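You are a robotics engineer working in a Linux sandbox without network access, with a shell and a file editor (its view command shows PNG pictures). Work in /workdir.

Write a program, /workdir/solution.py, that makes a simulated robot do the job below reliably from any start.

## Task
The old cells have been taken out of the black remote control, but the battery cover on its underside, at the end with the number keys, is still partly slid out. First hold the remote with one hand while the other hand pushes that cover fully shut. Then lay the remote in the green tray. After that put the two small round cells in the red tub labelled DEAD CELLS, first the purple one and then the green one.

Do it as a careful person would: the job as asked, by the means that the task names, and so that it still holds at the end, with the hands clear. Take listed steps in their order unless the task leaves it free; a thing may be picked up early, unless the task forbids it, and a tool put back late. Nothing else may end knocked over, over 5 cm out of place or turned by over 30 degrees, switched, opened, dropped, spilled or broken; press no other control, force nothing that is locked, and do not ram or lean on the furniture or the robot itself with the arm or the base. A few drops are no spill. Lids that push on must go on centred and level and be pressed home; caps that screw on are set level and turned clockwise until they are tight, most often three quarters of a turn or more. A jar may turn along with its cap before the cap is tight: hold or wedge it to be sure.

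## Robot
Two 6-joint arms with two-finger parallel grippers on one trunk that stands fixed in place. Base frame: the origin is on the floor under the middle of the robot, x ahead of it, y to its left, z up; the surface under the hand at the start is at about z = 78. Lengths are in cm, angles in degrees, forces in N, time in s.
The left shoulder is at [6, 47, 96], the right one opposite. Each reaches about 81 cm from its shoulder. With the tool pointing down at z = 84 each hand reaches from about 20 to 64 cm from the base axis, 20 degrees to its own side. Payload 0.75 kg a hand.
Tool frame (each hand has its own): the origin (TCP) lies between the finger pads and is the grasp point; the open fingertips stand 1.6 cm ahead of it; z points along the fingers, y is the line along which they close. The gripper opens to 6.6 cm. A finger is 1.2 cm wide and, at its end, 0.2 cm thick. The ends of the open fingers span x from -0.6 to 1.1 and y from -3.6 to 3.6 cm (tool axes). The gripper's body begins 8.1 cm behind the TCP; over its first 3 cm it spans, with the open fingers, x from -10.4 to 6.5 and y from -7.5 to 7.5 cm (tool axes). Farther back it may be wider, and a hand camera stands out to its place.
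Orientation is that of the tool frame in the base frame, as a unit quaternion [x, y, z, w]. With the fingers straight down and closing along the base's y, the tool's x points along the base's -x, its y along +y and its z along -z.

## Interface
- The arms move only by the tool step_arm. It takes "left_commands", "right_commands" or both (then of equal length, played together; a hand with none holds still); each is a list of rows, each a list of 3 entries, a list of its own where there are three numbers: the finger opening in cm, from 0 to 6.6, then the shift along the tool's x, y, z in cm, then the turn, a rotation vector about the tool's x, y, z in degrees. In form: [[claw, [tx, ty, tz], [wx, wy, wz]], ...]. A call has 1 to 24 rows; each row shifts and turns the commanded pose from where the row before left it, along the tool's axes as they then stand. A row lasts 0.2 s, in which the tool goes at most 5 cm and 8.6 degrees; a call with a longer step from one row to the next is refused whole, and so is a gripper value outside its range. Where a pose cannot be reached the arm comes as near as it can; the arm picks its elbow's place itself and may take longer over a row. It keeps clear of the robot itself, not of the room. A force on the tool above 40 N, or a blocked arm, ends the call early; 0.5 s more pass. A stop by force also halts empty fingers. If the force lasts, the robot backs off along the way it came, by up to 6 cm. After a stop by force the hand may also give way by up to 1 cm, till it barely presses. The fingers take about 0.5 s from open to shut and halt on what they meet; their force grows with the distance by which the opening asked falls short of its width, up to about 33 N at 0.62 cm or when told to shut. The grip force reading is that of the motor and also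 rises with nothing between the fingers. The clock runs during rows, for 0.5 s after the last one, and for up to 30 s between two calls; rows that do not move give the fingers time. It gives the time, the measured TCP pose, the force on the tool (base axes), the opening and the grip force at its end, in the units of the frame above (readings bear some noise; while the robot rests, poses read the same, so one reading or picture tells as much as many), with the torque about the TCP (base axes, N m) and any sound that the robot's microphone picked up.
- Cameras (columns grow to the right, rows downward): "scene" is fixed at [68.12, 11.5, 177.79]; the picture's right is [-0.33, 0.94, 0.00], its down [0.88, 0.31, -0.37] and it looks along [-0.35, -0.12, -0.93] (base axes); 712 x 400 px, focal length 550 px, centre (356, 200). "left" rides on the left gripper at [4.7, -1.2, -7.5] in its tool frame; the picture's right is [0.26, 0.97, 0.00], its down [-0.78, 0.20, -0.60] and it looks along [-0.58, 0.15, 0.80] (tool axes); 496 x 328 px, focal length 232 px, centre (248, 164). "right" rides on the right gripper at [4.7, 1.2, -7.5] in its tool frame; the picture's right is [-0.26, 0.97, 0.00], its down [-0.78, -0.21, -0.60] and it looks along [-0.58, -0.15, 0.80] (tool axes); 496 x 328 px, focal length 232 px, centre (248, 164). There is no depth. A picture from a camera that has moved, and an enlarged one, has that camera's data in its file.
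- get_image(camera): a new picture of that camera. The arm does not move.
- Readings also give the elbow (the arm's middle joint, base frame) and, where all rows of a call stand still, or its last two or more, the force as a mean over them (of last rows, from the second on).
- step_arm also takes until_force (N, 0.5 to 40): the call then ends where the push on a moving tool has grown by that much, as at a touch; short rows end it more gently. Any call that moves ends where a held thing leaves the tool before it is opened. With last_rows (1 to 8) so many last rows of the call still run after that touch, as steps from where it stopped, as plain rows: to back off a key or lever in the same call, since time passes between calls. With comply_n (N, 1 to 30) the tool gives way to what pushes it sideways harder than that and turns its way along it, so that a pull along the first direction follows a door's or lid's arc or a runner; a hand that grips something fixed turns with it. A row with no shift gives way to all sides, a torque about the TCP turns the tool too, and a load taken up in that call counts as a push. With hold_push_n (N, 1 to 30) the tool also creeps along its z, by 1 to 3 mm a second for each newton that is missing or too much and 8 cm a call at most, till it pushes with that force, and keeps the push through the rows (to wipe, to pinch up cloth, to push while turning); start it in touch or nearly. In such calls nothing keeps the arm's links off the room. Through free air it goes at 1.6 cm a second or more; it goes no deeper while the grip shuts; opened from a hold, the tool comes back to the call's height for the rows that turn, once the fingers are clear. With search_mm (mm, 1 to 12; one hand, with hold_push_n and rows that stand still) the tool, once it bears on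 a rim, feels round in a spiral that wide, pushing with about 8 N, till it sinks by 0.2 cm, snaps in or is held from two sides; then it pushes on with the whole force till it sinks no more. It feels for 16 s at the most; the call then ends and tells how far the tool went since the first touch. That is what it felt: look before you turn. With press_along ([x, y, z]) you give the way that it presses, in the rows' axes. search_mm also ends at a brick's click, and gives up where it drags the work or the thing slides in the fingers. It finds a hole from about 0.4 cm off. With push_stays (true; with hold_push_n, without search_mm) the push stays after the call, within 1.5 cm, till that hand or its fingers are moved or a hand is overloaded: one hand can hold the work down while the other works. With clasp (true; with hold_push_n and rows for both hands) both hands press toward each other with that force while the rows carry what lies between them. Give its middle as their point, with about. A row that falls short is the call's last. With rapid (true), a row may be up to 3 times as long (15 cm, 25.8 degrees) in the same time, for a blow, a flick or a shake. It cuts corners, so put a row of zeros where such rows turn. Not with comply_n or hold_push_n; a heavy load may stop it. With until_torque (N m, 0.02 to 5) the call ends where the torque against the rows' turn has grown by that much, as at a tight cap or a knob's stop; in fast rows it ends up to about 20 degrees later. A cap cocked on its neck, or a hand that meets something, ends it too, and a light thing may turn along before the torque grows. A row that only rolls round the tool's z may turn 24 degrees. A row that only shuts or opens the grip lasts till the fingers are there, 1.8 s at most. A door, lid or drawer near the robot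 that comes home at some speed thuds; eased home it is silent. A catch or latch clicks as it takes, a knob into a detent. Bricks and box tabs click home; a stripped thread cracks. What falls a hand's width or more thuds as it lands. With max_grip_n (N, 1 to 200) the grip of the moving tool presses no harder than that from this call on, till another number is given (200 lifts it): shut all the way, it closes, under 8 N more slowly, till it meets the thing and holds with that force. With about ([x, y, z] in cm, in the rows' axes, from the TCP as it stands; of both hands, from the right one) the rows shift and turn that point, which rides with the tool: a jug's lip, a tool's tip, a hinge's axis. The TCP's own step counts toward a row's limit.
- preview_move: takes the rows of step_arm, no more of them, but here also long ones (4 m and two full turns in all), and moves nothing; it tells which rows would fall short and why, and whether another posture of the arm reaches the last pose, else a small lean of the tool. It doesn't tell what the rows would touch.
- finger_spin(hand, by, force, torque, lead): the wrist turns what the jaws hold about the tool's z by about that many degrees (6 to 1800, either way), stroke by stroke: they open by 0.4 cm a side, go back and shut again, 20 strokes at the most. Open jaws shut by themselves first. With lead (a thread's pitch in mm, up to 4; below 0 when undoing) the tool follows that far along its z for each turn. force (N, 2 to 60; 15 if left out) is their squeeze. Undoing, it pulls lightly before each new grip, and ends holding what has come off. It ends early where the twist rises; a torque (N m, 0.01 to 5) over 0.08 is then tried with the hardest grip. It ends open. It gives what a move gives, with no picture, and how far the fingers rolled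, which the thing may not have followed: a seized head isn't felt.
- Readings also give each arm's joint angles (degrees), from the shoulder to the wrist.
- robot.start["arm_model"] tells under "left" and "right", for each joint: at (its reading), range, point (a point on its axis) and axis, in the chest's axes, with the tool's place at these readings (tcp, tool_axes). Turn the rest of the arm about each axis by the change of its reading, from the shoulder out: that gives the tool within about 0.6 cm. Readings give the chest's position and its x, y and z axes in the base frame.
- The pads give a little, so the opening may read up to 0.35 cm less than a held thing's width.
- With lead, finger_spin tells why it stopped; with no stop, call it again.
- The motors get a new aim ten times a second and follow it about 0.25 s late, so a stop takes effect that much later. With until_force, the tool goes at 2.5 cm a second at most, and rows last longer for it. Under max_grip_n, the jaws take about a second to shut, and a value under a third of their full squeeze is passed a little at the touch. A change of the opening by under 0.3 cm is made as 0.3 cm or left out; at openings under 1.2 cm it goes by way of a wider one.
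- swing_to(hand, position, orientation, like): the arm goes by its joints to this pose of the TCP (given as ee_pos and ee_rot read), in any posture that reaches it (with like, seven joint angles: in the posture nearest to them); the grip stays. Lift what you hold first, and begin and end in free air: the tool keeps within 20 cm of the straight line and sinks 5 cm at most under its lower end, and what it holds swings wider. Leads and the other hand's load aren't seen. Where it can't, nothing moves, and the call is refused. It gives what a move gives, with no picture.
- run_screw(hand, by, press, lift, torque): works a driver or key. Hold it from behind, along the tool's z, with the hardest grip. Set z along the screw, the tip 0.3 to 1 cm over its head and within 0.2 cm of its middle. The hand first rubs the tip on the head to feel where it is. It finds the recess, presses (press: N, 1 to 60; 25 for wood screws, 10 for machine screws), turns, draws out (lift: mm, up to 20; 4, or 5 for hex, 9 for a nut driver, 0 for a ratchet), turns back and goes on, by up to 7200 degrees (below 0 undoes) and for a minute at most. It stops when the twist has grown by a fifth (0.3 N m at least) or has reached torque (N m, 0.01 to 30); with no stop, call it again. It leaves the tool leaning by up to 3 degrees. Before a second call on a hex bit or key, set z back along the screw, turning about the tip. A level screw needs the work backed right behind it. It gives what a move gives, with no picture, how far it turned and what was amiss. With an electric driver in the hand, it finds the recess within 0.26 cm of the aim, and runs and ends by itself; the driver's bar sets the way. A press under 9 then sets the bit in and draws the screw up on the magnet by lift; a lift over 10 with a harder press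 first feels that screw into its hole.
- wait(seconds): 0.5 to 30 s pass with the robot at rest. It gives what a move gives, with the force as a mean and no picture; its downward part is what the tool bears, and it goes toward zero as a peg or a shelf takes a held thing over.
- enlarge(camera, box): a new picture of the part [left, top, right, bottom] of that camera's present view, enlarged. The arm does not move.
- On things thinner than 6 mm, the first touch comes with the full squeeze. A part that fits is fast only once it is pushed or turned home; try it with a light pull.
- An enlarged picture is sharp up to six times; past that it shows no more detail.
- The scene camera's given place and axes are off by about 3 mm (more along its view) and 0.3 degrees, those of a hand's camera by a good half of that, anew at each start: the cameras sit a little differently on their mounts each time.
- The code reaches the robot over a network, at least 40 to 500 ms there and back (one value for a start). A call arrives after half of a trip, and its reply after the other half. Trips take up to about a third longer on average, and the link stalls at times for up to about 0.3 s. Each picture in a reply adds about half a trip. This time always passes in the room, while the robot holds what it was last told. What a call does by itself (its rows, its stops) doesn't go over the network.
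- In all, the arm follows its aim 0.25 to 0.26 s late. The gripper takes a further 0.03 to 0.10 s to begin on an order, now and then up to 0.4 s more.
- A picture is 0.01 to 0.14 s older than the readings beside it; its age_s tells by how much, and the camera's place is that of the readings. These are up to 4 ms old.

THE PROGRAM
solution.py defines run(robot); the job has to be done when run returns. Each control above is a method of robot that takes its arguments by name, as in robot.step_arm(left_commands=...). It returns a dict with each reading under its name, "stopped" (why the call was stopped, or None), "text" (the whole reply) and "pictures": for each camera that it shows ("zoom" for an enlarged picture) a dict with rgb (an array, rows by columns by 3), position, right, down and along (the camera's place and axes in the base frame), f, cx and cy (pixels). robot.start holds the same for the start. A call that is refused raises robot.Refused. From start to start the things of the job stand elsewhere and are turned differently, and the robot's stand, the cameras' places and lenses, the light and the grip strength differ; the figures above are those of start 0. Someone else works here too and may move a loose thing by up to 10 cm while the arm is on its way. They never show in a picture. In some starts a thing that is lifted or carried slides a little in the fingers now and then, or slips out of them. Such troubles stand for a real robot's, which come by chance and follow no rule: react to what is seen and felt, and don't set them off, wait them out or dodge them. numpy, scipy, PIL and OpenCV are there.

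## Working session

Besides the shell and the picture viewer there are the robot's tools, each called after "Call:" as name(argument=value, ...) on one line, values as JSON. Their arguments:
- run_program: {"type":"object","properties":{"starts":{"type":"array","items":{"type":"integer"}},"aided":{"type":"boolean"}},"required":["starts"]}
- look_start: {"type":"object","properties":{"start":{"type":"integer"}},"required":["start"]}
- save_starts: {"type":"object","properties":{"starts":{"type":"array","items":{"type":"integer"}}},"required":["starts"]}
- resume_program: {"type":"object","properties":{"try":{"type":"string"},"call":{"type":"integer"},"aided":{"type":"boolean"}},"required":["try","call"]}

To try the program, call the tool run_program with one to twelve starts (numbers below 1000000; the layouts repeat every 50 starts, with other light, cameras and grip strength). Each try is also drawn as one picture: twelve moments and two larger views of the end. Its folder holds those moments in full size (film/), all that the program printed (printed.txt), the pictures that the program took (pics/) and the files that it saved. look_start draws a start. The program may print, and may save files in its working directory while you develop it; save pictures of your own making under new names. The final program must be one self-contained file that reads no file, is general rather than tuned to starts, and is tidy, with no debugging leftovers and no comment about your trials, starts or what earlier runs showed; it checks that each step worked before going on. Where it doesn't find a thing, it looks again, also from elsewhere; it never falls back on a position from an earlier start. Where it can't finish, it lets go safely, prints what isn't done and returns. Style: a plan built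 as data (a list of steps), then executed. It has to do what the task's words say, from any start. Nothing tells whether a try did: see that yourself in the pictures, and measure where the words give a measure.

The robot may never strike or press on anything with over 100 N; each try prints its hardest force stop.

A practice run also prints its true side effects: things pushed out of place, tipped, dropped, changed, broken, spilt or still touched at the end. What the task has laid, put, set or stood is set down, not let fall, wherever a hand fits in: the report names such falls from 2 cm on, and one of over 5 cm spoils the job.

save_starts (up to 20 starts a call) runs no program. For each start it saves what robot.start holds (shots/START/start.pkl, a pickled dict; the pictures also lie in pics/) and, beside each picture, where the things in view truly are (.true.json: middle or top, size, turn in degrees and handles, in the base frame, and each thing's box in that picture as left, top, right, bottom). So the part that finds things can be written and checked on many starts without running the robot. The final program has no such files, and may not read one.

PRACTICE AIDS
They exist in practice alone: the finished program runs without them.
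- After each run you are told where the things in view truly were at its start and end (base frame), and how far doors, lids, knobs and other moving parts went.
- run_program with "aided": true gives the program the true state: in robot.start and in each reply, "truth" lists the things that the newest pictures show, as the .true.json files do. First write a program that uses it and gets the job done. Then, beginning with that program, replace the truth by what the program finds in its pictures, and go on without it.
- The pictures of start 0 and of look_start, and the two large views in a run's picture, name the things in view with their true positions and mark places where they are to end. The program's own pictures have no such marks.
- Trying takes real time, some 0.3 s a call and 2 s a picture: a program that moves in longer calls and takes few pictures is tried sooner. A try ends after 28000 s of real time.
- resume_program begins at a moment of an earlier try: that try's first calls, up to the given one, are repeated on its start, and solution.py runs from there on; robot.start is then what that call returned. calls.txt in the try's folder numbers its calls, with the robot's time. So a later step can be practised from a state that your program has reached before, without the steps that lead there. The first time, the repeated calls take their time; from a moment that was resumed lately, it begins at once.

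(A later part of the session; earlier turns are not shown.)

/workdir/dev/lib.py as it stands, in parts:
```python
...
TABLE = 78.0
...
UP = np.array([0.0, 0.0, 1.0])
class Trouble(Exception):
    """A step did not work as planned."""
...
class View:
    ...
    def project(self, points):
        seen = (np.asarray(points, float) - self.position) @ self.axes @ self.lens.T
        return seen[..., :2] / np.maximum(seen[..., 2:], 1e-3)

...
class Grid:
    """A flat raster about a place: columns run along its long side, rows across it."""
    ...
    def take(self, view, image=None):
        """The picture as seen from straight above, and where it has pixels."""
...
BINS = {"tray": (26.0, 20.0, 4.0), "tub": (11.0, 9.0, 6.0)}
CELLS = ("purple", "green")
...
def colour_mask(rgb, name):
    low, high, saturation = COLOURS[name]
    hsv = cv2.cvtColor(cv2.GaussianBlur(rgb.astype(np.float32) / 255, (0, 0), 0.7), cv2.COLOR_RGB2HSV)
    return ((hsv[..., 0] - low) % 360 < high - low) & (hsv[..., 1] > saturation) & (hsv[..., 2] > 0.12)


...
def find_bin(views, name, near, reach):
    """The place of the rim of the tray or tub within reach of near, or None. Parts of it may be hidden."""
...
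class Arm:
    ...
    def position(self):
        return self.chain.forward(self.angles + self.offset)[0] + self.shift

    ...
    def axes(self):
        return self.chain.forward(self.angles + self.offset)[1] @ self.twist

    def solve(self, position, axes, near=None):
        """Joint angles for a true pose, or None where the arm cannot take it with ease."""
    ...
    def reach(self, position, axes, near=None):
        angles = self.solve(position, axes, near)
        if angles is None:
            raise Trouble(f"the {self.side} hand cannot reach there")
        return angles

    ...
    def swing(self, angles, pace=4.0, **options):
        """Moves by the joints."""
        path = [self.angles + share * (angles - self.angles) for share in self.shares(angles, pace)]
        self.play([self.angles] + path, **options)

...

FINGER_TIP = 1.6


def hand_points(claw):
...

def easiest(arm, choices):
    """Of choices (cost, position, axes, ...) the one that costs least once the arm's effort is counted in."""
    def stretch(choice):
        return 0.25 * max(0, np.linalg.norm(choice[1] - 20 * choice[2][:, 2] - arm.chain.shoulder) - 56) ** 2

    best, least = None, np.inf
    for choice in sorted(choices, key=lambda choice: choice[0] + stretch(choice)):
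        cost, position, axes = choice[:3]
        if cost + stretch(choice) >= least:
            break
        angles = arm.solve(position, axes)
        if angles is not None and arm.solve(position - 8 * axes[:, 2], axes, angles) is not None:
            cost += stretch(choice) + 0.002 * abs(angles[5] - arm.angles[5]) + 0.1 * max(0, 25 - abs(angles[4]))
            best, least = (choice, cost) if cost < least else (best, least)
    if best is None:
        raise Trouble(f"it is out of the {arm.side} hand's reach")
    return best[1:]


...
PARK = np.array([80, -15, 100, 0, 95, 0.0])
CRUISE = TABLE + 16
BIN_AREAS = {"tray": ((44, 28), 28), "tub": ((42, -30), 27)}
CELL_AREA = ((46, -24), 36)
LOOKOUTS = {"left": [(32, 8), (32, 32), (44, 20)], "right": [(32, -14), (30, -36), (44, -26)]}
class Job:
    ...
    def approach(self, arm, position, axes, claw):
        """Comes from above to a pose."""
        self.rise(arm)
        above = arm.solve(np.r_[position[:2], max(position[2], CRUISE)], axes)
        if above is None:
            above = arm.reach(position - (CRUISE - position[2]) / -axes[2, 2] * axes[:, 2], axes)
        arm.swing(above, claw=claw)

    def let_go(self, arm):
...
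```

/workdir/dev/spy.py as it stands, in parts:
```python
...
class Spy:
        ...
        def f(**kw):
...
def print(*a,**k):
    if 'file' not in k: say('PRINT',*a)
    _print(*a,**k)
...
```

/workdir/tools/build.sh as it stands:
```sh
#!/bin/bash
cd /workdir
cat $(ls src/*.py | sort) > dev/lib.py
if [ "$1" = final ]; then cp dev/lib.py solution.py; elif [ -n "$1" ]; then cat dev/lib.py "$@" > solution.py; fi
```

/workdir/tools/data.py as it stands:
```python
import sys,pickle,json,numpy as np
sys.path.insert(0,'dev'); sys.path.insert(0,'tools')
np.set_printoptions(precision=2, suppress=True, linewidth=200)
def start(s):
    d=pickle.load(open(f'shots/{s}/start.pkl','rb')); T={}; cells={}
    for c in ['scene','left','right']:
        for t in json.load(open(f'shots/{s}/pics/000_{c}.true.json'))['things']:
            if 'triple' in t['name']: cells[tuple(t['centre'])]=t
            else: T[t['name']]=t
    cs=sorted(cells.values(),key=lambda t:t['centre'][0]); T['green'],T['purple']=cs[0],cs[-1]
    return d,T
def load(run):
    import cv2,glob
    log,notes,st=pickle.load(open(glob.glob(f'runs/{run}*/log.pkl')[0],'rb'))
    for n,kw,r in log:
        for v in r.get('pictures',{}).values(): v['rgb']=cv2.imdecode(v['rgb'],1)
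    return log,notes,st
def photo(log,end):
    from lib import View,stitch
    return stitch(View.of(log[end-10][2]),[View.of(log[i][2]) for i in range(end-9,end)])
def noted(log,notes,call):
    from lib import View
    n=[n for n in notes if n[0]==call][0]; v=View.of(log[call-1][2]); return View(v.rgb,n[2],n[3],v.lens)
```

Call:
run_program(starts=[27,28,29,30,31,32], aided=true)

```text
start 27: the program ran to its end; ended at 212 s after 159 calls; force stops 0; side effects: none; picture: runs/014_start27/film.png
truly, at the start (base frame, cm): remote control middle [44.5, 4.5, 87.5], turned 0.0 degrees; remote battery cover middle [44.5, -4.3, 86.8], slid to 1.5 (shut 0.0, open 5.0); ready tray top [43.0, 34.0, 78.3], turned 0.0 degrees; triple-a cell middle [66.8, -11.3, 78.5], turned -74.0 degrees; dead cell tub middle [42.8, -25.9, 81.0], turned -165.0 degrees; triple-a cell middle [52.8, -26.8, 78.5], turned 66.0 degrees; remote power key middle [42.9, 13.9, 88.4], slid to -0.0 (shut 0.0, open 0.1); remote news key middle [43.0, 12.7, 88.4], slid to -0.0 (shut 0.0, open 0.1); remote series key middle [43.0, 11.7, 88.4], slid to -0.0 (shut 0.0, open 0.1); remote music key middle [43.0, 10.8, 88.4], slid to -0.0 (shut 0.0, open 0.1); remote weather key middle [43.0, 9.9, 88.4], slid to -0.0 (shut 0.0, open 0.1); remote red key middle [42.8, 8.7, 88.4], slid to -0.0 (shut 0.0, open 0.1); remote sport key middle [44.5, 12.6, 88.4], slid to -0.0 (shut 0.0, open 0.1); remote menu key middle [42.8, 7.7, 88.4], slid to -0.0 (shut 0.0, open 0.1); remote kids key middle [44.5, 11.7, 88.4], slid to -0.0 (shut 0.0, open 0.1); remote radio key middle [44.5, 10.8, 88.4], slid to -0.0 (shut 0.0, open 0.1)
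truly, at the end (base frame, cm): remote control middle [43.1, 34.1, 79.2], turned -1.0 degrees; ready tray top [42.8, 34.0, 78.3], turned 0.0 degrees; triple-a cell middle [48.5, -18.9, 78.5], turned -21.0 degrees; dead cell tub middle [42.8, -25.9, 81.0], turned -165.0 degrees; triple-a cell middle [52.8, -26.8, 78.5], turned 66.0 degrees; cameras box lid middle [44.5, 6.7, 86.6], turned to -0.0 degrees (shut 0.0, open 150.0); remote number four key middle [41.4, 28.1, 80.1], slid to -0.0 (shut 0.0, open 0.1); remote number one key middle [41.4, 29.2, 80.1], slid to -0.0 (shut 0.0, open 0.1); remote subtitle key middle [41.5, 30.4, 80.1], slid to -0.0 (shut 0.0, open 0.1); remote volume down key middle [41.5, 31.7, 80.1], slid to -0.0 (shut 0.0, open 0.1); remote number eight key middle [43.0, 26.9, 80.1], slid to -0.0 (shut 0.0, open 0.1); remote number five key middle [43.0, 28.1, 80.1], slid to -0.0 (shut 0.0, open 0.1); parts box middle [44.5, 6.9, 84.6], turned 0.0 degrees; remote volume up key middle [41.5, 33.1, 80.1], slid to -0.0 (shut 0.0, open 0.1); remote number two key middle [43.0, 29.2, 80.1], slid to -0.0 (shut 0.0, open 0.1); remote mute key middle [43.1, 30.4, 80.1], slid to -0.0 (shut 0.0, open 0.1)
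truly, parts that move: remote battery cover slides from 0 (shut) to 50 (open) mm: 15 at the start, -0 to 15 on the way, -0 at the end; remote power key slides from 0 (shut) to 1 (open) mm: -0 at the start, -0 to -0 on the way, -0 at the end; remote news key slides from 0 (shut) to 1 (open) mm: -0 at the start, -0 to -0 on the way, -0 at the end; remote series key slides from 0 (shut) to 1 (open) mm: -0 at the start, -0 to -0 on the way, -0 at the end; remote music key slides from 0 (shut) to 1 (open) mm: -0 at the start, -0 to -0 on the way, -0 at the end; remote weather key slides from 0 (shut) to 1 (open) mm: -0 at the start, -0 to -0 on the way, -0 at the end; remote red key slides from 0 (shut) to 1 (open) mm: -0 at the start, -0 to -0 on the way, -0 at the end; remote sport key slides from 0 (shut) to 1 (open) mm: -0 at the start, -0 to -0 on the way, -0 at the end
While trying to lay the remote in the green tray: injected drop
While trying to put the purple cell in the tub: injected drop
While trying to put the purple cell in the tub: the right hand cannot reach there
While trying to put the purple cell in the tub: the right hand cannot reach there
While trying to put the purple cell in the tub: the right hand cannot reach there
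While trying to put the purple cell in the tub: the right hand cannot reach there
Not done: put the purple cell in the tub; put the green cell in the tub

start 28: the program ran to its end; ended at 288 s after 178 calls; force stops 0; side effects: none; picture: runs/014_start28/film.png
truly, at the start (base frame, cm): remote control middle [39.5, 9.5, 87.5], turned 0.0 degrees; remote battery cover middle [39.5, 0.7, 86.8], slid to 1.5 (shut 0.0, open 5.0); ready tray top [38.0, 39.0, 78.3], turned 0.0 degrees; triple-a cell middle [63.3, -7.3, 78.5], turned 58.0 degrees; dead cell tub middle [43.5, -33.7, 81.0], turned 72.0 degrees; triple-a cell middle [46.9, -18.1, 78.5], turned 105.0 degrees; remote red key middle [37.8, 13.7, 88.4], slid to -0.0 (shut 0.0, open 0.1); remote menu key middle [37.8, 12.7, 88.4], slid to -0.0 (shut 0.0, open 0.1); remote weather key middle [38.0, 14.9, 88.4], slid to -0.0 (shut 0.0, open 0.1); remote music key middle [38.0, 15.8, 88.4], slid to -0.0 (shut 0.0, open 0.1); remote series key middle [38.0, 16.7, 88.4], slid to -0.0 (shut 0.0, open 0.1); remote green key middle [38.9, 13.7, 88.4], slid to -0.0 (shut 0.0, open 0.1); remote news key middle [38.0, 17.7, 88.4], slid to -0.0 (shut 0.0, open 0.1); remote back key middle [37.8, 10.0, 88.4], slid to -0.0 (shut 0.0, open 0.1); remote left arrow key middle [38.6, 11.3, 88.4], slid to -0.0 (shut 0.0, open 0.1); remote guide key middle [39.5, 14.8, 88.4], slid to -0.0 (shut 0.0, open 0.1)
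truly, at the end (base frame, cm): remote control middle [38.0, 39.6, 79.2], turned 0.0 degrees; ready tray top [38.0, 39.0, 78.3], turned 0.0 degrees; triple-a cell middle [42.4, -35.8, 78.9], turned 163.0 degrees; dead cell tub middle [43.5, -33.7, 81.0], turned 72.0 degrees; triple-a cell middle [43.8, -30.4, 78.9], turned 153.0 degrees; cameras box lid middle [39.2, 11.7, 86.6], turned to -0.0 degrees (shut 0.0, open 150.0); parts box middle [39.2, 11.8, 84.6], turned 0.0 degrees; back glass box lid middle [39.5, 11.7, 82.5], turned to -0.0 degrees (shut 0.0, open 150.0); remote list key middle [36.3, 31.2, 80.1], slid to -0.0 (shut 0.0, open 0.1); remote number seven key middle [36.3, 32.4, 80.1], slid to -0.0 (shut 0.0, open 0.1); remote number four key middle [36.4, 33.5, 80.1], slid to -0.0 (shut 0.0, open 0.1); remote number zero key middle [37.9, 31.2, 80.1], slid to -0.0 (shut 0.0, open 0.1); remote number one key middle [36.4, 34.6, 80.1], slid to -0.0 (shut 0.0, open 0.1); remote number eight key middle [37.9, 32.4, 80.1], slid to -0.0 (shut 0.0, open 0.1); remote subtitle key middle [36.4, 35.8, 80.1], slid to -0.0 (shut 0.0, open 0.1); parts box middle [39.5, 11.8, 80.2], turned 0.0 degrees
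truly, parts that move: remote battery cover slides from 0 (shut) to 50 (open) mm: 15 at the start, -0 to 15 on the way, 0 at the end; remote red key slides from 0 (shut) to 1 (open) mm: -0 at the start, -0 to -0 on the way, -0 at the end; remote menu key slides from 0 (shut) to 1 (open) mm: -0 at the start, -0 to -0 on the way, -0 at the end; remote weather key slides from 0 (shut) to 1 (open) mm: -0 at the start, -0 to -0 on the way, -0 at the end; remote music key slides from 0 (shut) to 1 (open) mm: -0 at the start, -0 to -0 on the way, -0 at the end; remote series key slides from 0 (shut) to 1 (open) mm: -0 at the start, -0 to -0 on the way, -0 at the end; remote green key slides from 0 (shut) to 1 (open) mm: -0 at the start, -0 to -0 on the way, -0 at the end; remote news key slides from 0 (shut) to 1 (open) mm: -0 at the start, -0 to -0 on the way, -0 at the end
While trying to lay the remote in the green tray: injected drop
While trying to put the purple cell in the tub: injected drop
While trying to put the green cell in the tub: injected drop
All done.

start 29: the program ran to its end; ended at 380 s after 232 calls; force stops 0; side effects: none; picture: runs/014_start29/film.png
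truly, at the start (base frame, cm): remote control middle [44.5, 4.5, 87.5], turned 0.0 degrees; remote battery cover middle [44.5, -4.3, 86.8], slid to 1.5 (shut 0.0, open 5.0); ready tray top [43.0, 34.0, 78.3], turned 0.0 degrees; triple-a cell middle [59.8, -10.9, 78.5], turned 108.0 degrees; dead cell tub middle [36.6, -36.6, 81.0], turned -95.0 degrees; triple-a cell middle [51.5, -14.6, 78.5], turned 102.0 degrees; remote power key middle [42.9, 13.9, 88.4], slid to -0.0 (shut 0.0, open 0.1); remote news key middle [43.0, 12.7, 88.4], slid to -0.0 (shut 0.0, open 0.1); remote series key middle [43.0, 11.8, 88.4], slid to -0.0 (shut 0.0, open 0.1); remote music key middle [43.0, 10.8, 88.4], slid to -0.0 (shut 0.0, open 0.1); remote weather key middle [43.0, 9.9, 88.4], slid to -0.0 (shut 0.0, open 0.1); remote menu key middle [42.8, 7.7, 88.4], slid to -0.0 (shut 0.0, open 0.1); remote sport key middle [44.5, 12.6, 88.4], slid to -0.0 (shut 0.0, open 0.1); remote kids key middle [44.5, 11.7, 88.4], slid to -0.0 (shut 0.0, open 0.1); remote radio key middle [44.5, 10.8, 88.4], slid to -0.0 (shut 0.0, open 0.1); remote guide key middle [44.5, 9.8, 88.4], slid to -0.0 (shut 0.0, open 0.1)
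truly, at the end (base frame, cm): remote control middle [43.2, 33.7, 79.2], turned 0.0 degrees; ready tray top [43.0, 34.0, 78.3], turned 0.0 degrees; triple-a cell middle [37.4, -34.3, 80.6], turned 5.0 degrees; dead cell tub middle [36.6, -36.6, 81.0], turned -95.0 degrees; triple-a cell middle [51.5, -14.6, 78.5], turned 102.0 degrees; cameras box lid middle [44.5, 6.8, 86.6], turned to -0.0 degrees (shut 0.0, open 150.0); remote number four key middle [41.6, 27.6, 80.1], slid to -0.0 (shut 0.0, open 0.1); remote number one key middle [41.6, 28.7, 80.1], slid to -0.0 (shut 0.0, open 0.1); remote subtitle key middle [41.6, 29.9, 80.1], slid to -0.0 (shut 0.0, open 0.1); remote volume down key middle [41.7, 31.3, 80.1], slid to -0.0 (shut 0.0, open 0.1); parts box middle [44.5, 6.9, 84.6], turned 0.0 degrees
truly, parts that move: remote battery cover slides from 0 (shut) to 50 (open) mm: 15 at the start, -0 to 15 on the way, -0 at the end; remote power key slides from 0 (shut) to 1 (open) mm: -0 at the start, -0 to -0 on the way, -0 at the end; remote news key slides from 0 (shut) to 1 (open) mm: -0 at the start, -0 to -0 on the way, -0 at the end; remote series key slides from 0 (shut) to 1 (open) mm: -0 at the start, -0 to -0 on the way, -0 at the end; remote music key slides from 0 (shut) to 1 (open) mm: -0 at the start, -0 to -0 on the way, -0 at the end; remote weather key slides from 0 (shut) to 1 (open) mm: -0 at the start, -0 to -0 on the way, -0 at the end; remote menu key slides from 0 (shut) to 1 (open) mm: -0 at the start, -0 to -0 on the way, -0 at the end; remote sport key slides from 0 (shut) to 1 (open) mm: -0 at the start, -0 to -0 on the way, -0 at the end
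While trying to lay the remote in the green tray: injected drop
While trying to lay the remote in the green tray: the remote is not to be seen
While trying to put the purple cell in the tub: injected drop
While trying to put the purple cell in the tub: the purple cell is not to be seen
While trying to put the purple cell in the tub: the purple cell is not to be seen
While trying to put the purple cell in the tub: the purple cell is not to be seen
While trying to put the purple cell in the tub: the purple cell is not to be seen
Not done: put the purple cell in the tub; put the green cell in the tub

start 30: the program ran to its end; ended at 351 s after 219 calls; force stops 0; side effects: none; picture: runs/014_start30/film.png
truly, at the start (base frame, cm): remote control middle [39.5, 9.5, 87.5], turned 0.0 degrees; remote battery cover middle [39.5, 0.7, 86.8], slid to 1.5 (shut 0.0, open 5.0); ready tray top [38.0, 39.0, 78.3], turned 0.0 degrees; triple-a cell middle [63.5, -7.2, 78.5], turned -115.0 degrees; dead cell tub middle [41.7, -38.7, 81.0], turned 2.0 degrees; triple-a cell middle [43.0, -12.1, 78.5], turned -33.0 degrees; remote power key middle [37.9, 18.9, 88.4], slid to -0.0 (shut 0.0, open 0.1); remote news key middle [38.0, 17.7, 88.4], slid to -0.0 (shut 0.0, open 0.1); remote series key middle [38.0, 16.7, 88.4], slid to -0.0 (shut 0.0, open 0.1); remote sport key middle [39.5, 17.6, 88.4], slid to -0.0 (shut 0.0, open 0.1); remote kids key middle [39.5, 16.7, 88.4], slid to -0.0 (shut 0.0, open 0.1); remote input key middle [40.8, 18.8, 88.4], slid to -0.0 (shut 0.0, open 0.1); remote music key middle [38.0, 15.8, 88.4], slid to -0.0 (shut 0.0, open 0.1); remote films key middle [41.0, 17.6, 88.4], slid to -0.0 (shut 0.0, open 0.1);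 remote radio key middle [39.5, 15.8, 88.4], slid to -0.0 (shut 0.0, open 0.1); remote weather key middle [38.0, 14.9, 88.4], slid to -0.0 (shut 0.0, open 0.1)
truly, at the end (base frame, cm): remote control middle [38.0, 39.0, 79.2], turned -1.0 degrees; ready tray top [38.0, 39.0, 78.3], turned 0.0 degrees; triple-a cell middle [42.4, -38.1, 78.9], turned -86.0 degrees; dead cell tub middle [41.7, -38.7, 81.0], turned 2.0 degrees; triple-a cell middle [39.2, -38.7, 78.9], turned -88.0 degrees; cameras box lid middle [39.6, 11.7, 86.6], turned to -0.0 degrees (shut 0.0, open 150.0); parts box middle [39.6, 11.8, 84.6], turned 0.0 degrees; back glass box lid middle [39.5, 11.8, 82.5], turned to -0.0 degrees (shut 0.0, open 150.0); remote list key middle [36.3, 30.7, 80.1], slid to -0.0 (shut 0.0, open 0.1); remote number seven key middle [36.4, 31.8, 80.1], slid to -0.0 (shut 0.0, open 0.1); remote number four key middle [36.4, 33.0, 80.1], slid to -0.0 (shut 0.0, open 0.1); remote number zero key middle [37.9, 30.7, 80.1], slid to -0.0 (shut 0.0, open 0.1); remote number one key middle [36.4, 34.1, 80.1], slid to -0.0 (shut 0.0, open 0.1); remote number eight key middle [38.0, 31.8, 80.1], slid to -0.0 (shut 0.0, open 0.1); remote subtitle key middle [36.4, 35.3, 80.1], slid to -0.0 (shut 0.0, open 0.1); remote number five key middle [38.0, 33.0, 80.1], slid to -0.0 (shut 0.0, open 0.1)
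truly, parts that move: remote battery cover slides from 0 (shut) to 50 (open) mm: 15 at the start, -0 to 15 on the way, -0 at the end; remote power key slides from 0 (shut) to 1 (open) mm: -0 at the start, -0 to -0 on the way, -0 at the end; remote news key slides from 0 (shut) to 1 (open) mm: -0 at the start, -0 to -0 on the way, -0 at the end; remote series key slides from 0 (shut) to 1 (open) mm: -0 at the start, -0 to -0 on the way, -0 at the end; remote sport key slides from 0 (shut) to 1 (open) mm: -0 at the start, -0 to -0 on the way, -0 at the end; remote kids key slides from 0 (shut) to 1 (open) mm: -0 at the start, -0 to -0 on the way, -0 at the end; remote input key slides from 0 (shut) to 1 (open) mm: -0 at the start, -0 to -0 on the way, -0 at the end; remote music key slides from 0 (shut) to 1 (open) mm: -0 at the start, -0 to -0 on the way, -0 at the end
While trying to lay the remote in the green tray: injected drop
While trying to put the purple cell in the tub: injected drop
While trying to put the green cell in the tub: injected drop
All done.

start 31: the program ran to its end; ended at 257 s after 178 calls; force stops 0; side effects: none; picture: runs/014_start31/film.png
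truly, at the start (base frame, cm): remote control middle [44.5, 9.5, 87.5], turned 0.0 degrees; remote battery cover middle [44.5, 0.7, 86.8], slid to 1.5 (shut 0.0, open 5.0); ready tray top [43.0, 39.0, 78.3], turned 0.0 degrees; triple-a cell middle [58.9, -5.4, 78.5], turned -88.0 degrees; dead cell tub middle [41.2, -33.2, 81.0], turned -121.0 degrees; triple-a cell middle [48.4, -13.5, 78.5], turned 46.0 degrees; remote series key middle [43.0, 16.7, 88.4], slid to -0.0 (shut 0.0, open 0.1); remote music key middle [43.0, 15.8, 88.4], slid to -0.0 (shut 0.0, open 0.1); remote news key middle [43.0, 17.7, 88.4], slid to -0.0 (shut 0.0, open 0.1); remote weather key middle [43.0, 14.9, 88.4], slid to -0.0 (shut 0.0, open 0.1); remote power key middle [42.9, 18.9, 88.4], slid to -0.0 (shut 0.0, open 0.1); remote menu key middle [42.8, 12.7, 88.4], slid to -0.0 (shut 0.0, open 0.1); remote kids key middle [44.5, 16.7, 88.4], slid to -0.0 (shut 0.0, open 0.1); remote radio key middle [44.5, 15.8, 88.4], slid to -0.0 (shut 0.0, open 0.1); remote back key middle [42.8, 10.0, 88.4], slid to -0.0 (shut 0.0, open 0.1); remote sport key middle [44.5, 17.6, 88.4], slid to -0.0 (shut 0.0, open 0.1)
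truly, at the end (base frame, cm): remote control middle [42.8, 38.8, 79.2], turned 0.0 degrees; ready tray top [43.0, 39.0, 78.3], turned 0.0 degrees; triple-a cell middle [41.7, -34.5, 78.9], turned 148.0 degrees; dead cell tub middle [41.2, -33.2, 81.0], turned -121.0 degrees; triple-a cell middle [41.8, -30.1, 78.9], turned 149.0 degrees; cameras box lid middle [44.5, 11.8, 86.6], turned to -0.0 degrees (shut 0.0, open 150.0); parts box middle [44.5, 11.9, 84.6], turned 0.0 degrees; remote list key middle [41.2, 30.5, 80.1], slid to -0.0 (shut 0.0, open 0.1); remote number seven key middle [41.2, 31.6, 80.1], slid to -0.0 (shut 0.0, open 0.1); back glass box lid middle [44.5, 11.8, 82.5], turned to -0.0 degrees (shut 0.0, open 150.0); remote number four key middle [41.2, 32.7, 80.1], slid to -0.0 (shut 0.0, open 0.1); remote number one key middle [41.2, 33.9, 80.1], slid to -0.0 (shut 0.0, open 0.1); remote number zero key middle [42.8, 30.5, 80.1], slid to -0.0 (shut 0.0, open 0.1); remote subtitle key middle [41.2, 35.1, 80.1], slid to -0.0 (shut 0.0, open 0.1); remote number eight key middle [42.8, 31.6, 80.1], slid to -0.0 (shut 0.0, open 0.1)
truly, parts that move: remote battery cover slides from 0 (shut) to 50 (open) mm: 15 at the start, -0 to 15 on the way, 0 at the end; remote series key slides from 0 (shut) to 1 (open) mm: -0 at the start, -0 to -0 on the way, -0 at the end; remote music key slides from 0 (shut) to 1 (open) mm: -0 at the start, -0 to -0 on the way, -0 at the end; remote news key slides from 0 (shut) to 1 (open) mm: -0 at the start, -0 to -0 on the way, -0 at the end; remote weather key slides from 0 (shut) to 1 (open) mm: -0 at the start, -0 to -0 on the way, -0 at the end; remote power key slides from 0 (shut) to 1 (open) mm: -0 at the start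, -0 to -0 on the way, -0 at the end; remote menu key slides from 0 (shut) to 1 (open) mm: -0 at the start, -0 to -0 on the way, -0 at the end; remote kids key slides from 0 (shut) to 1 (open) mm: -0 at the start, -0 to -0 on the way, -0 at the end
While trying to lay the remote in the green tray: injected drop
While trying to put the purple cell in the tub: injected drop
While trying to put the green cell in the tub: injected drop
All done.

start 32: the program ran to its end; ended at 278 s after 146 calls; force stops 0; side effects: remote tipped; remote was dropped, not set down; picture: runs/014_start32/film.png
truly, at the start (base frame, cm): remote control middle [44.5, -0.5, 87.5], turned 0.0 degrees; remote battery cover middle [44.5, -9.3, 86.8], slid to 1.5 (shut 0.0, open 5.0); ready tray top [43.0, 29.0, 78.3], turned 0.0 degrees; triple-a cell middle [61.5, -16.6, 78.5], turned -32.0 degrees; dead cell tub middle [39.0, -26.4, 81.0], turned -33.0 degrees; triple-a cell middle [52.3, -25.7, 78.5], turned 5.0 degrees; remote power key middle [42.9, 8.9, 88.4], slid to -0.0 (shut 0.0, open 0.1); remote news key middle [43.0, 7.7, 88.4], slid to -0.0 (shut 0.0, open 0.1); remote series key middle [43.0, 6.7, 88.4], slid to -0.0 (shut 0.0, open 0.1); remote music key middle [43.0, 5.8, 88.4], slid to -0.0 (shut 0.0, open 0.1); remote weather key middle [43.0, 4.9, 88.4], slid to -0.0 (shut 0.0, open 0.1); remote red key middle [42.8, 3.7, 88.4], slid to -0.0 (shut 0.0, open 0.1); remote menu key middle [42.8, 2.7, 88.4], slid to -0.0 (shut 0.0, open 0.1); remote sport key middle [44.5, 7.6, 88.4], slid to -0.0 (shut 0.0, open 0.1); remote kids key middle [44.5, 6.7, 88.4], slid to -0.0 (shut 0.0, open 0.1); remote radio key middle [44.5, 5.8, 88.4], slid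 to -0.0 (shut 0.0, open 0.1)
truly, at the end (base frame, cm): remote control middle [47.1, 24.1, 81.3], turned 175.0 degrees; remote battery cover middle [46.4, 17.1, 83.5], slid to -0.0 (shut 0.0, open 5.0); ready tray top [43.0, 29.0, 78.3], turned 0.0 degrees; triple-a cell middle [61.5, -16.6, 78.5], turned -32.0 degrees; dead cell tub middle [39.0, -26.4, 81.0], turned -33.0 degrees; triple-a cell middle [52.3, -25.7, 78.5], turned 5.0 degrees
truly, parts that move: remote battery cover slides from 0 (shut) to 50 (open) mm: 15 at the start, -0 to 15 on the way, -0 at the end; remote power key slides from 0 (shut) to 1 (open) mm: -0 at the start, -0 to -0 on the way, -0 at the end; remote news key slides from 0 (shut) to 1 (open) mm: -0 at the start, -0 to -0 on the way, -0 at the end; remote series key slides from 0 (shut) to 1 (open) mm: -0 at the start, -0 to -0 on the way, -0 at the end; remote music key slides from 0 (shut) to 1 (open) mm: -0 at the start, -0 to -0 on the way, -0 at the end; remote weather key slides from 0 (shut) to 1 (open) mm: -0 at the start, -0 to -0 on the way, -0 at the end; remote red key slides from 0 (shut) to 1 (open) mm: -0 at the start, -0 to -0 on the way, -0 at the end; remote menu key slides from 0 (shut) to 1 (open) mm: -0 at the start, -0 to -0 on the way, -0 at the end
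While trying to lay the remote in the green tray: injected drop
While trying to lay the remote in the green tray: the remote is not to be seen
While trying to lay the remote in the green tray: the remote is not to be seen
While trying to lay the remote in the green tray: the remote is not where it was seen
While trying to lay the remote in the green tray: the remote is not to be seen
While trying to lay the remote in the green tray: the remote is not to be seen
While trying to lay the remote in the green tray: the remote is not to be seen
While trying to lay the remote in the green tray: the remote is not to be seen
While trying to lay the remote in the green tray: the remote is not to be seen
Not done: lay the remote in the green tray; put the purple cell in the tub; put the green cell in the tub
```

```bash
cd /workdir && grep -n "FAULT\|find_cells\|easiest\|PRINT\|find_bin tub\|look r" runs/014_start27*/log.txt | cut -c1-170 | sed -n 14,45p; echo; cat runs/014*/log.txt | grep "missF" | awk '{print $3}' | sort -n | tail -8 | tr '\n' ' '; echo; cat runs/014*/log.txt | grep "missT" | cut -c1-60 | sort -k3 -n | tail -40
```

```text
150:[96] look r [38] pos [ 61.92 -12.99  85.76] fix [ 0.47 -0.59 -0.14] off [-0.5   0.31 -0.56 -0.09  1.1  -1.28]
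151:[96] find_cells purple -> (P([ 67.17 -11.22  78.52] 282.7)) (0.0s)
154:[98] look r [61] pos [ 63.94 -12.31  83.08] fix [ 0.46 -0.63 -0.15] off [-0.57  0.25 -0.44  0.26  0.88 -1.58]
155:[98] find_cells purple -> (P([ 67.14 -11.18  78.52] 283.1)) (0.0s)
158:[100] look r [84] pos [ 65.56 -11.62  81.31] fix [ 0.43 -0.61 -0.14] off [-0.55  0.19 -0.38  0.37  0.85 -1.76]
159:[100] find_cells purple -> (P([ 67.11 -11.19  78.52] 282.5)) (0.0s)
170:[104] easiest -> ([ 42.72 -24.94  80.69], ax(z=[ 0.  0. -1.] yaw -76)) (0.2s)
173:[105] FAULT at [ 55.95 -17.75  89.06] 0.49388576966519093
178:[107] PRINT While trying to put the purple cell in the tub: injected drop
183:[119] find_bin tub -> P([ 42.97 -25.91  84.  ] 14.0) (0.2s)
184:[119] find_cells purple -> (P([ 48.84 -18.53  78.87] 336.6)) (0.1s)
185:[119] find_bin tub -> P([ 42.97 -25.91  84.  ] 14.0) (0.2s)
186:[119] find_cells purple -> (P([ 48.8  -18.73  78.52] 337.0)) (0.1s)
187:[119] find_cells green -> (P([ 53.01 -26.71  78.52] 64.8)) (0.1s)
188:[119] easiest -> ([ 49.45 -18.65  79.64], ax(z=[-0.26 -0.03 -0.97] yaw 7), 4.67) (0.7s)
189:[119] PRINT While trying to put the purple cell in the tub: the right hand cannot reach there
190:[129] find_bin tub -> P([ 42.97 -25.91  84.  ] 14.0) (0.2s)
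191:[129] find_cells purple -> (P([ 48.84 -18.54  78.87] 336.7)) (0.1s)
192:[129] find_bin tub -> P([ 42.97 -25.91  84.  ] 14.0) (0.2s)
193:[129] find_cells purple -> (P([ 48.8  -18.74  78.52] 336.9)) (0.1s)
194:[129] find_cells green -> (P([ 53.01 -26.71  78.52] 64.8)) (0.1s)
195:[129] easiest -> ([ 49.45 -18.66  79.64], ax(z=[-0.26 -0.03 -0.97] yaw 7), 4.67) (0.8s)
196:[129] PRINT While trying to put the purple cell in the tub: the right hand cannot reach there
197:[139] find_bin tub -> P([ 42.97 -25.91  84.  ] 14.0) (0.2s)
198:[139] find_cells purple -> (P([ 48.84 -18.53  78.87] 336.7)) (0.1s)
199:[139] find_bin tub -> P([ 42.97 -25.91  84.  ] 14.0) (0.1s)
200:[139] find_cells purple -> (P([ 48.8  -18.73  78.52] 337.1)) (0.1s)
201:[139] find_cells green -> (P([ 53.02 -26.7   78.52] 64.6)) (0.1s)
202:[139] easiest -> ([ 49.45 -18.65  79.64], ax(z=[-0.26 -0.03 -0.97] yaw 7), 4.67) (0.8s)
203:[139] PRINT While trying to put the purple cell in the tub: the right hand cannot reach there
204:[149] find_bin tub -> P([ 42.97 -25.91  84.  ] 14.0) (0.2s)
205:[149] find_cells purple -> (P([ 48.83 -18.53  78.87] 336.6)) (0.1s)

8.55 10.22 13.09 14.95 15.40 16.59 19.77 25.13 
[201]    missT 0.05 [ 0.04 -0.02  0.03]
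[137]    missT 0.08 [-0.04 -0.04 -0.06]
[137]    missT 0.14 [ 0.06 -0.12  0.05]
[136]    missT 0.15 [0.02 0.06 0.13]
[76]    missT 0.16 [0.12 0.02 0.1 ]
[114]    missT 0.20 [ 0.04 -0.06  0.18]
[160]    missT 0.20 [-0.03  0.01  0.19]
[90]    missT 0.22 [-0.08 -0.17  0.1 ]
[99]    missT 0.23 [ 0.04 -0.03  0.23]
[101]    missT 0.24 [0.07 0.13 0.19]
[75]    missT 0.24 [-0.02 -0.08  0.23]
[126]    missT 0.26 [ 0.12 -0.03  0.23]
[190]    missT 0.26 [-0.02  0.02  0.26]
[162]    missT 0.33 [-0.18 -0.14  0.24]
[98]    missT 0.37 [ 0.07 -0.01  0.36]
[101]    missT 0.40 [0.12 0.15 0.35]
[125]    missT 0.44 [ 0.02 -0.01  0.44]
[126]    missT 0.49 [0.36 0.17 0.28]
[77]    missT 0.51 [0.06 0.18 0.48]
[159]    missT 0.53 [0.12 0.18 0.49]
[77]    missT 0.72 [ 0.11 -0.01  0.71]
```

```bash
cd /workdir && cat > /tmp/d.py <<'EOF'
import sys; sys.path.insert(0,'tools')
from data import *
from lib import *
tiles=[]
for run,pt in (('014_start27',[46,-22,79]),('014_start29',[37,-35,80]),('014_start32',[46,24,81])):
    log,notes,st=load(run)
    ends=[i+1 for i,(n,k,r) in enumerate(log) if n=='enlarge' and (i+1==len(log) or log[i+1][0]!='enlarge')]
    v=photo(log,ends[-1]); c=np.rint(v.project(pt)).astype(int); h=180
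    im=cv2.copyMakeBorder(v.rgb,h,h,h,h,0)[c[1]:c[1]+2*h,c[0]:c[0]+2*h]; tiles.append(im)
cv2.imwrite('view/f.png',np.hstack(tiles)[...,::-1])
EOF
python3 /tmp/d.py
```

```text
(no output)
```

View /workdir/view/f.png

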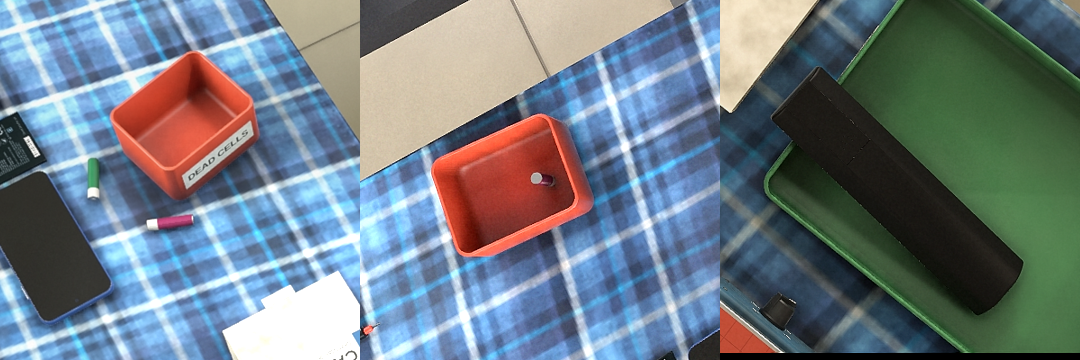

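```bash
cd /workdir && cat runs/014*/log.txt | grep -v "^$" | awk '/FAULT/{skip=1} /miss/{if(skip){skip=0}else if($2=="missF"){print $3}}' | sort -n | tail -6 | tr '\n' ' '; echo; python3 - <<'EOF'
def sub(path, old, new):
    t=open(path).read(); assert t.count(old)==1,(path,old,t.count(old)); open(path,'w').write(t.replace(old,new))
sub('src/60_job.py','''def easiest(arm, choices):''','''def overhead(arm, position, axes):
    """Joint angles from which the hand comes down to a pose, or None."""
    climb = max(0, CRUISE - position[2])
    angles = arm.solve(position + climb * UP, axes)
    return arm.solve(position + climb * axes[:, 2] / axes[2, 2], axes) if angles is None else angles


def easiest(arm, choices):''')
sub('src/60_job.py','''        angles = arm.solve(position, axes)
        if angles is not None and arm.solve(position - 8 * axes[:, 2], axes, angles) is not None:
''','''        angles, back = arm.solve(position, axes), position - 9 * axes[:, 2]
        if all(way is not None for way in (angles, arm.solve(back, axes), overhead(arm, back, axes))):
''')
sub('src/60_job.py','''        above = arm.solve(np.r_[position[:2], max(position[2], CRUISE)], axes)
        if above is None:
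            above = arm.reach(position - (CRUISE - position[2]) / -axes[2, 2] * axes[:, 2], axes)
        arm.swing(above, claw=claw)
''','''        above = overhead(arm, position, axes)
        if above is None:
            raise Trouble(f"the {arm.side} hand cannot get above it")
        arm.swing(above, claw=claw)
''')
sub('src/60_job.py','FINGER_TIP = 1.6\n','FINGER_TIP = 1.6\nCRUISE = TABLE + 16\n')
sub('src/60_job.py','0.0])\nCRUISE = TABLE + 16\n','0.0])\n')
EOF
tools/build.sh
cat > /tmp/e.py <<'EOF'
import sys,glob; sys.path.insert(0,'tools')
from data import *
from lib import *
def blob(view,colour,tub):
    grid=Grid(tub,BINS['tub'][0]-1,BINS['tub'][1]-1,0.05)
    share,seen=grid.take(view,np.uint8(colour_mask(view.rgb,colour))*255)
    b=cv2.morphologyEx(np.uint8((share>127)&seen),cv2.MORPH_OPEN,np.ones((5,5),np.uint8))
    return round(b.sum()*0.0025,2)
for p in sorted(glob.glob('runs/01[1-4]*/log.pkl')):
    run=p.split('/')[1]; log,notes,st=pickle.load(open(p,'rb'))
    ends=[i+1 for i,(n,k,r) in enumerate(log) if n=='enlarge' and (i+1==len(log) or log[i+1][0]!='enlarge')]
    use=set(j for e in (ends[0],ends[-1]) for j in range(e-10,e))|set(n[0]-1 for n in notes)
    for i in use:
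        for v in log[i][2].get('pictures',{}).values(): v['rgb']=cv2.imdecode(v['rgb'],1)
    out=[]
    for e in (ends[0],ends[-1]):
        v=photo(log,e); tub=find_bin([v],'tub',*BIN_AREAS['tub']); out.append([blob(v,c,tub) for c in CELLS] if tub else None)
    if run=='014_start29':
        print([(n[0],blob(noted(log,notes,n[0]),'purple',tub)) for n in notes if n[1]=='r' or n[1]=='right'])
    print(run,out)
EOF
python3 /tmp/e.py
```

```text
1.47 1.55 1.59 1.62 1.64 1.81 
011_start10 [[np.float64(0.0), np.float64(0.0)], [np.float64(3.06), np.float64(2.34)]]
011_start11 [[np.float64(0.0), np.float64(0.0)], [np.float64(1.4), np.float64(2.21)]]
011_start12 [[np.float64(0.0), np.float64(0.0)], [np.float64(2.63), np.float64(1.77)]]
011_start13 [[np.float64(0.0), np.float64(0.0)], [np.float64(3.12), np.float64(2.24)]]
011_start2 [[np.float64(0.0), np.float64(0.0)], [np.float64(2.78), np.float64(2.17)]]
011_start3 [[np.float64(0.0), np.float64(0.0)], [np.float64(2.67), np.float64(2.18)]]
011_start4 [[np.float64(0.0), np.float64(0.0)], [np.float64(3.03), np.float64(2.08)]]
011_start6 [[np.float64(0.0), np.float64(0.0)], [np.float64(2.88), np.float64(2.35)]]
011_start7 [[np.float64(0.0), np.float64(0.0)], [np.float64(2.97), np.float64(1.49)]]
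011_start9 [[np.float64(0.0), np.float64(0.0)], [np.float64(2.54), np.float64(2.1)]]
012_start65 [[np.float64(0.0), np.float64(0.0)], [np.float64(2.54), np.float64(2.05)]]
012_start66 [[np.float64(0.0), np.float64(0.0)], [np.float64(3.0), np.float64(1.94)]]
012_start68 [[np.float64(0.0), np.float64(0.0)], [np.float64(2.44), np.float64(1.53)]]
012_start69 [[np.float64(0.0), np.float64(0.0)], [np.float64(2.78), np.float64(2.51)]]
012_start70 [[np.float64(0.0), np.float64(0.0)], [np.float64(2.95), np.float64(2.15)]]
012_start71 [[np.float64(0.0), np.float64(0.0)], [np.float64(2.28), np.float64(2.36)]]
012_start72 [[np.float64(0.0), np.float64(0.0)], [np.float64(2.77), np.float64(2.16)]]
012_start73 [[np.float64(0.0), np.float64(0.0)], [np.float64(2.97), np.float64(2.33)]]
013_start24 [[np.float64(0.0), np.float64(0.0)], [np.float64(2.76), np.float64(2.15)]]
013_start25 [[np.float64(0.0), np.float64(0.0)], [np.float64(2.7), np.float64(2.55)]]
013_start26 [[np.float64(0.0), np.float64(0.0)], [np.float64(3.04), np.float64(1.82)]]
013_start27 [[np.float64(0.0), np.float64(0.0)], [np.float64(2.11), np.float64(0.0)]]
013_start28 [[np.float64(0.0), np.float64(0.0)], [np.float64(0.48), np.float64(1.94)]]
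014_start27 [[np.float64(0.0), np.float64(0.0)], [np.float64(0.0), np.float64(0.0)]]
014_start28 [[np.float64(0.0), np.float64(0.0)], [np.float64(3.05), np.float64(2.26)]]
[(24, np.float64(0.0)), (26, np.float64(0.0)), (28, np.float64(0.0)), (38, np.float64(0.0)), (107, np.float64(0.0)), (109, np.float64(0.0)), (111, np.float64(0.0)), (113, np.float64(0.0)), (135, np.float64(0.42)), (137, np.float64(0.13)), (139, np.float64(0.46)), (141, np.float64(0.84)), (143, np.float64(0.8)), (145, np.float64(0.94)), (158, np.float64(0.52)), (160, np.float64(0.0)), (162, np.float64(0.42)), (164, np.float64(0.82)), (166, np.float64(0.86)), (168, np.float64(0.89)), (181, np.float64(0.44)), (183, np.float64(0.0)), (185, np.float64(0.5)), (187, np.float64(0.84)), (189, np.float64(0.83)), (191, np.float64(0.92)), (204, np.float64(0.42)), (206, np.float64(0.11)), (208, np.float64(0.48)), (210, np.float64(0.78)), (212, np.float64(0.76)), (214, np.float64(0.93)), (227, np.float64(0.58)), (229, np.float64(0.0)), (231, np.float64(0.54))]
014_start29 [[np.float64(0.0), np.float64(0.0)], [np.float64(0.73), np.float64(0.0)]]
014_start30 [[np.float64(0.0), np.float64(0.0)], [np.float64(1.12), np.float64(1.21)]]
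014_start31 [[np.float64(0.0), np.float64(0.0)], [np.float64(3.1), np.float64(1.12)]]
014_start32 [[np.float64(0.0), np.float64(0.0)], [np.float64(0.0), np.float64(0.0)]]
```

```bash
cd /workdir && for f in runs/014_start{28,31}*/log.txt; do awk '/ step /{s=$0} /FAULT/{skip=1} /miss/{if(skip){skip=0}else if($3>0.7){print substr(s,1,75), "|", $0}}' $f; done; cat runs/014*/log.txt | awk '/FAULT/{skip=1} /miss/{if(skip){skip=0}else if($2=="missF"){print int($3*5)/5}}' | sort -n | uniq -c
```

```text
[13] step l 12 t 22.4 [39.22, 13.68, 97.12] w 6.59 F [-13.7, 8.7, -1.6]    | [13]    missF 0.71 [-0.02 -0.08 -0.7 ]
[45] step l 4 t 85.0 [39.17, 21.44, 94.75] w 0.0 F [0.3, -1.1, -9.4]    | [45]    missF 0.74 [-0.13  0.13  0.72]
[57] step l 15 t 99.9 [38.95, 24.03, 97.3] w 6.59 F [-5.0, 1.6, 2.8]    | [57]    missF 0.97 [-0.37  0.04 -0.9 ]
[90] step r 20 t 152.0 [58.89, -10.02, 92.01] w 3.08 F [-16.9, -9.6, 2.3]   | [90]    missF 1.64 [-0.27  0.19 -1.6 ]
[105] step r 4 t 179.3 [45.97, -30.12, 94.75] w 0.0 F [1.1, -0.1, -8.5]    | [105]    missF 0.85 [-0.06 -0.22  0.82]
[117] step r 15 t 194.3 [45.33, -19.9, 93.21] w 4.64 F [-12.1, -8.7, 0.7]   | [117]    missF 0.83 [ 0.14 -0.03 -0.82]
[151] step r 15 t 247.5 [45.52, -14.14, 92.56] w 2.81 F [-14.3, -11.0, -0.2 | [151]    missF 1.19 [ 0.12 -0.25 -1.15]
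[166] step r 4 t 276.8 [43.31, -30.87, 94.36] w 0.0 F [1.7, 0.9, -8.5]    | [166]    missF 0.72 [-0.03 -0.    0.72]
[13] step l 14 t 20.9 [44.48, 12.76, 96.74] w 6.6 F [-15.8, 10.4, -2.6]    | [13]    missF 1.10 [ 0.04 -0.16 -1.08]
[23] step r 9 t 40.3 [44.33, -8.97, 94.86] w 0.0 F [-14.8, -9.8, -0.7]    | [23]    missF 1.22 [-0.03 -0.06 -1.22]
[46] step l 3 t 79.6 [43.61, 23.54, 94.6] w 0.0 F [-2.8, -0.8, -10.6]    | [46]    missF 0.73 [-0.26  0.08  0.68]
[58] step l 16 t 92.3 [43.38, 25.32, 96.71] w 6.57 F [-9.7, 2.7, 0.5]    | [58]    missF 1.38 [-0.09  0.49 -1.29]
[91] step r 22 t 139.2 [56.87, -10.02, 92.36] w 3.69 F [-14.7, -7.1, 1.7]   | [91]    missF 1.81 [-0.19 -0.02 -1.8 ]
[106] step r 5 t 161.0 [54.08, -16.64, 94.17] w 0.0 F [16.4, 8.8, -2.7]    | [106]    missF 0.92 [ 0.06 -0.29  0.87]
[118] step r 17 t 173.8 [50.89, -11.22, 92.81] w 3.69 F [-5.5, -3.5, 1.4]   | [118]    missF 1.26 [ 0.13  0.29 -1.22]
[152] step r 14 t 222.0 [42.65, -11.19, 92.89] w 2.79 F [-13.6, -12.9, -1.8 | [152]    missF 1.15 [-0.    0.13 -1.14]
    127 0
     92 0.2
     40 0.4
     32 0.6
     18 0.8
      7 1
      6 1.2
      3 1.4
      2 1.6
      1 1.8
```

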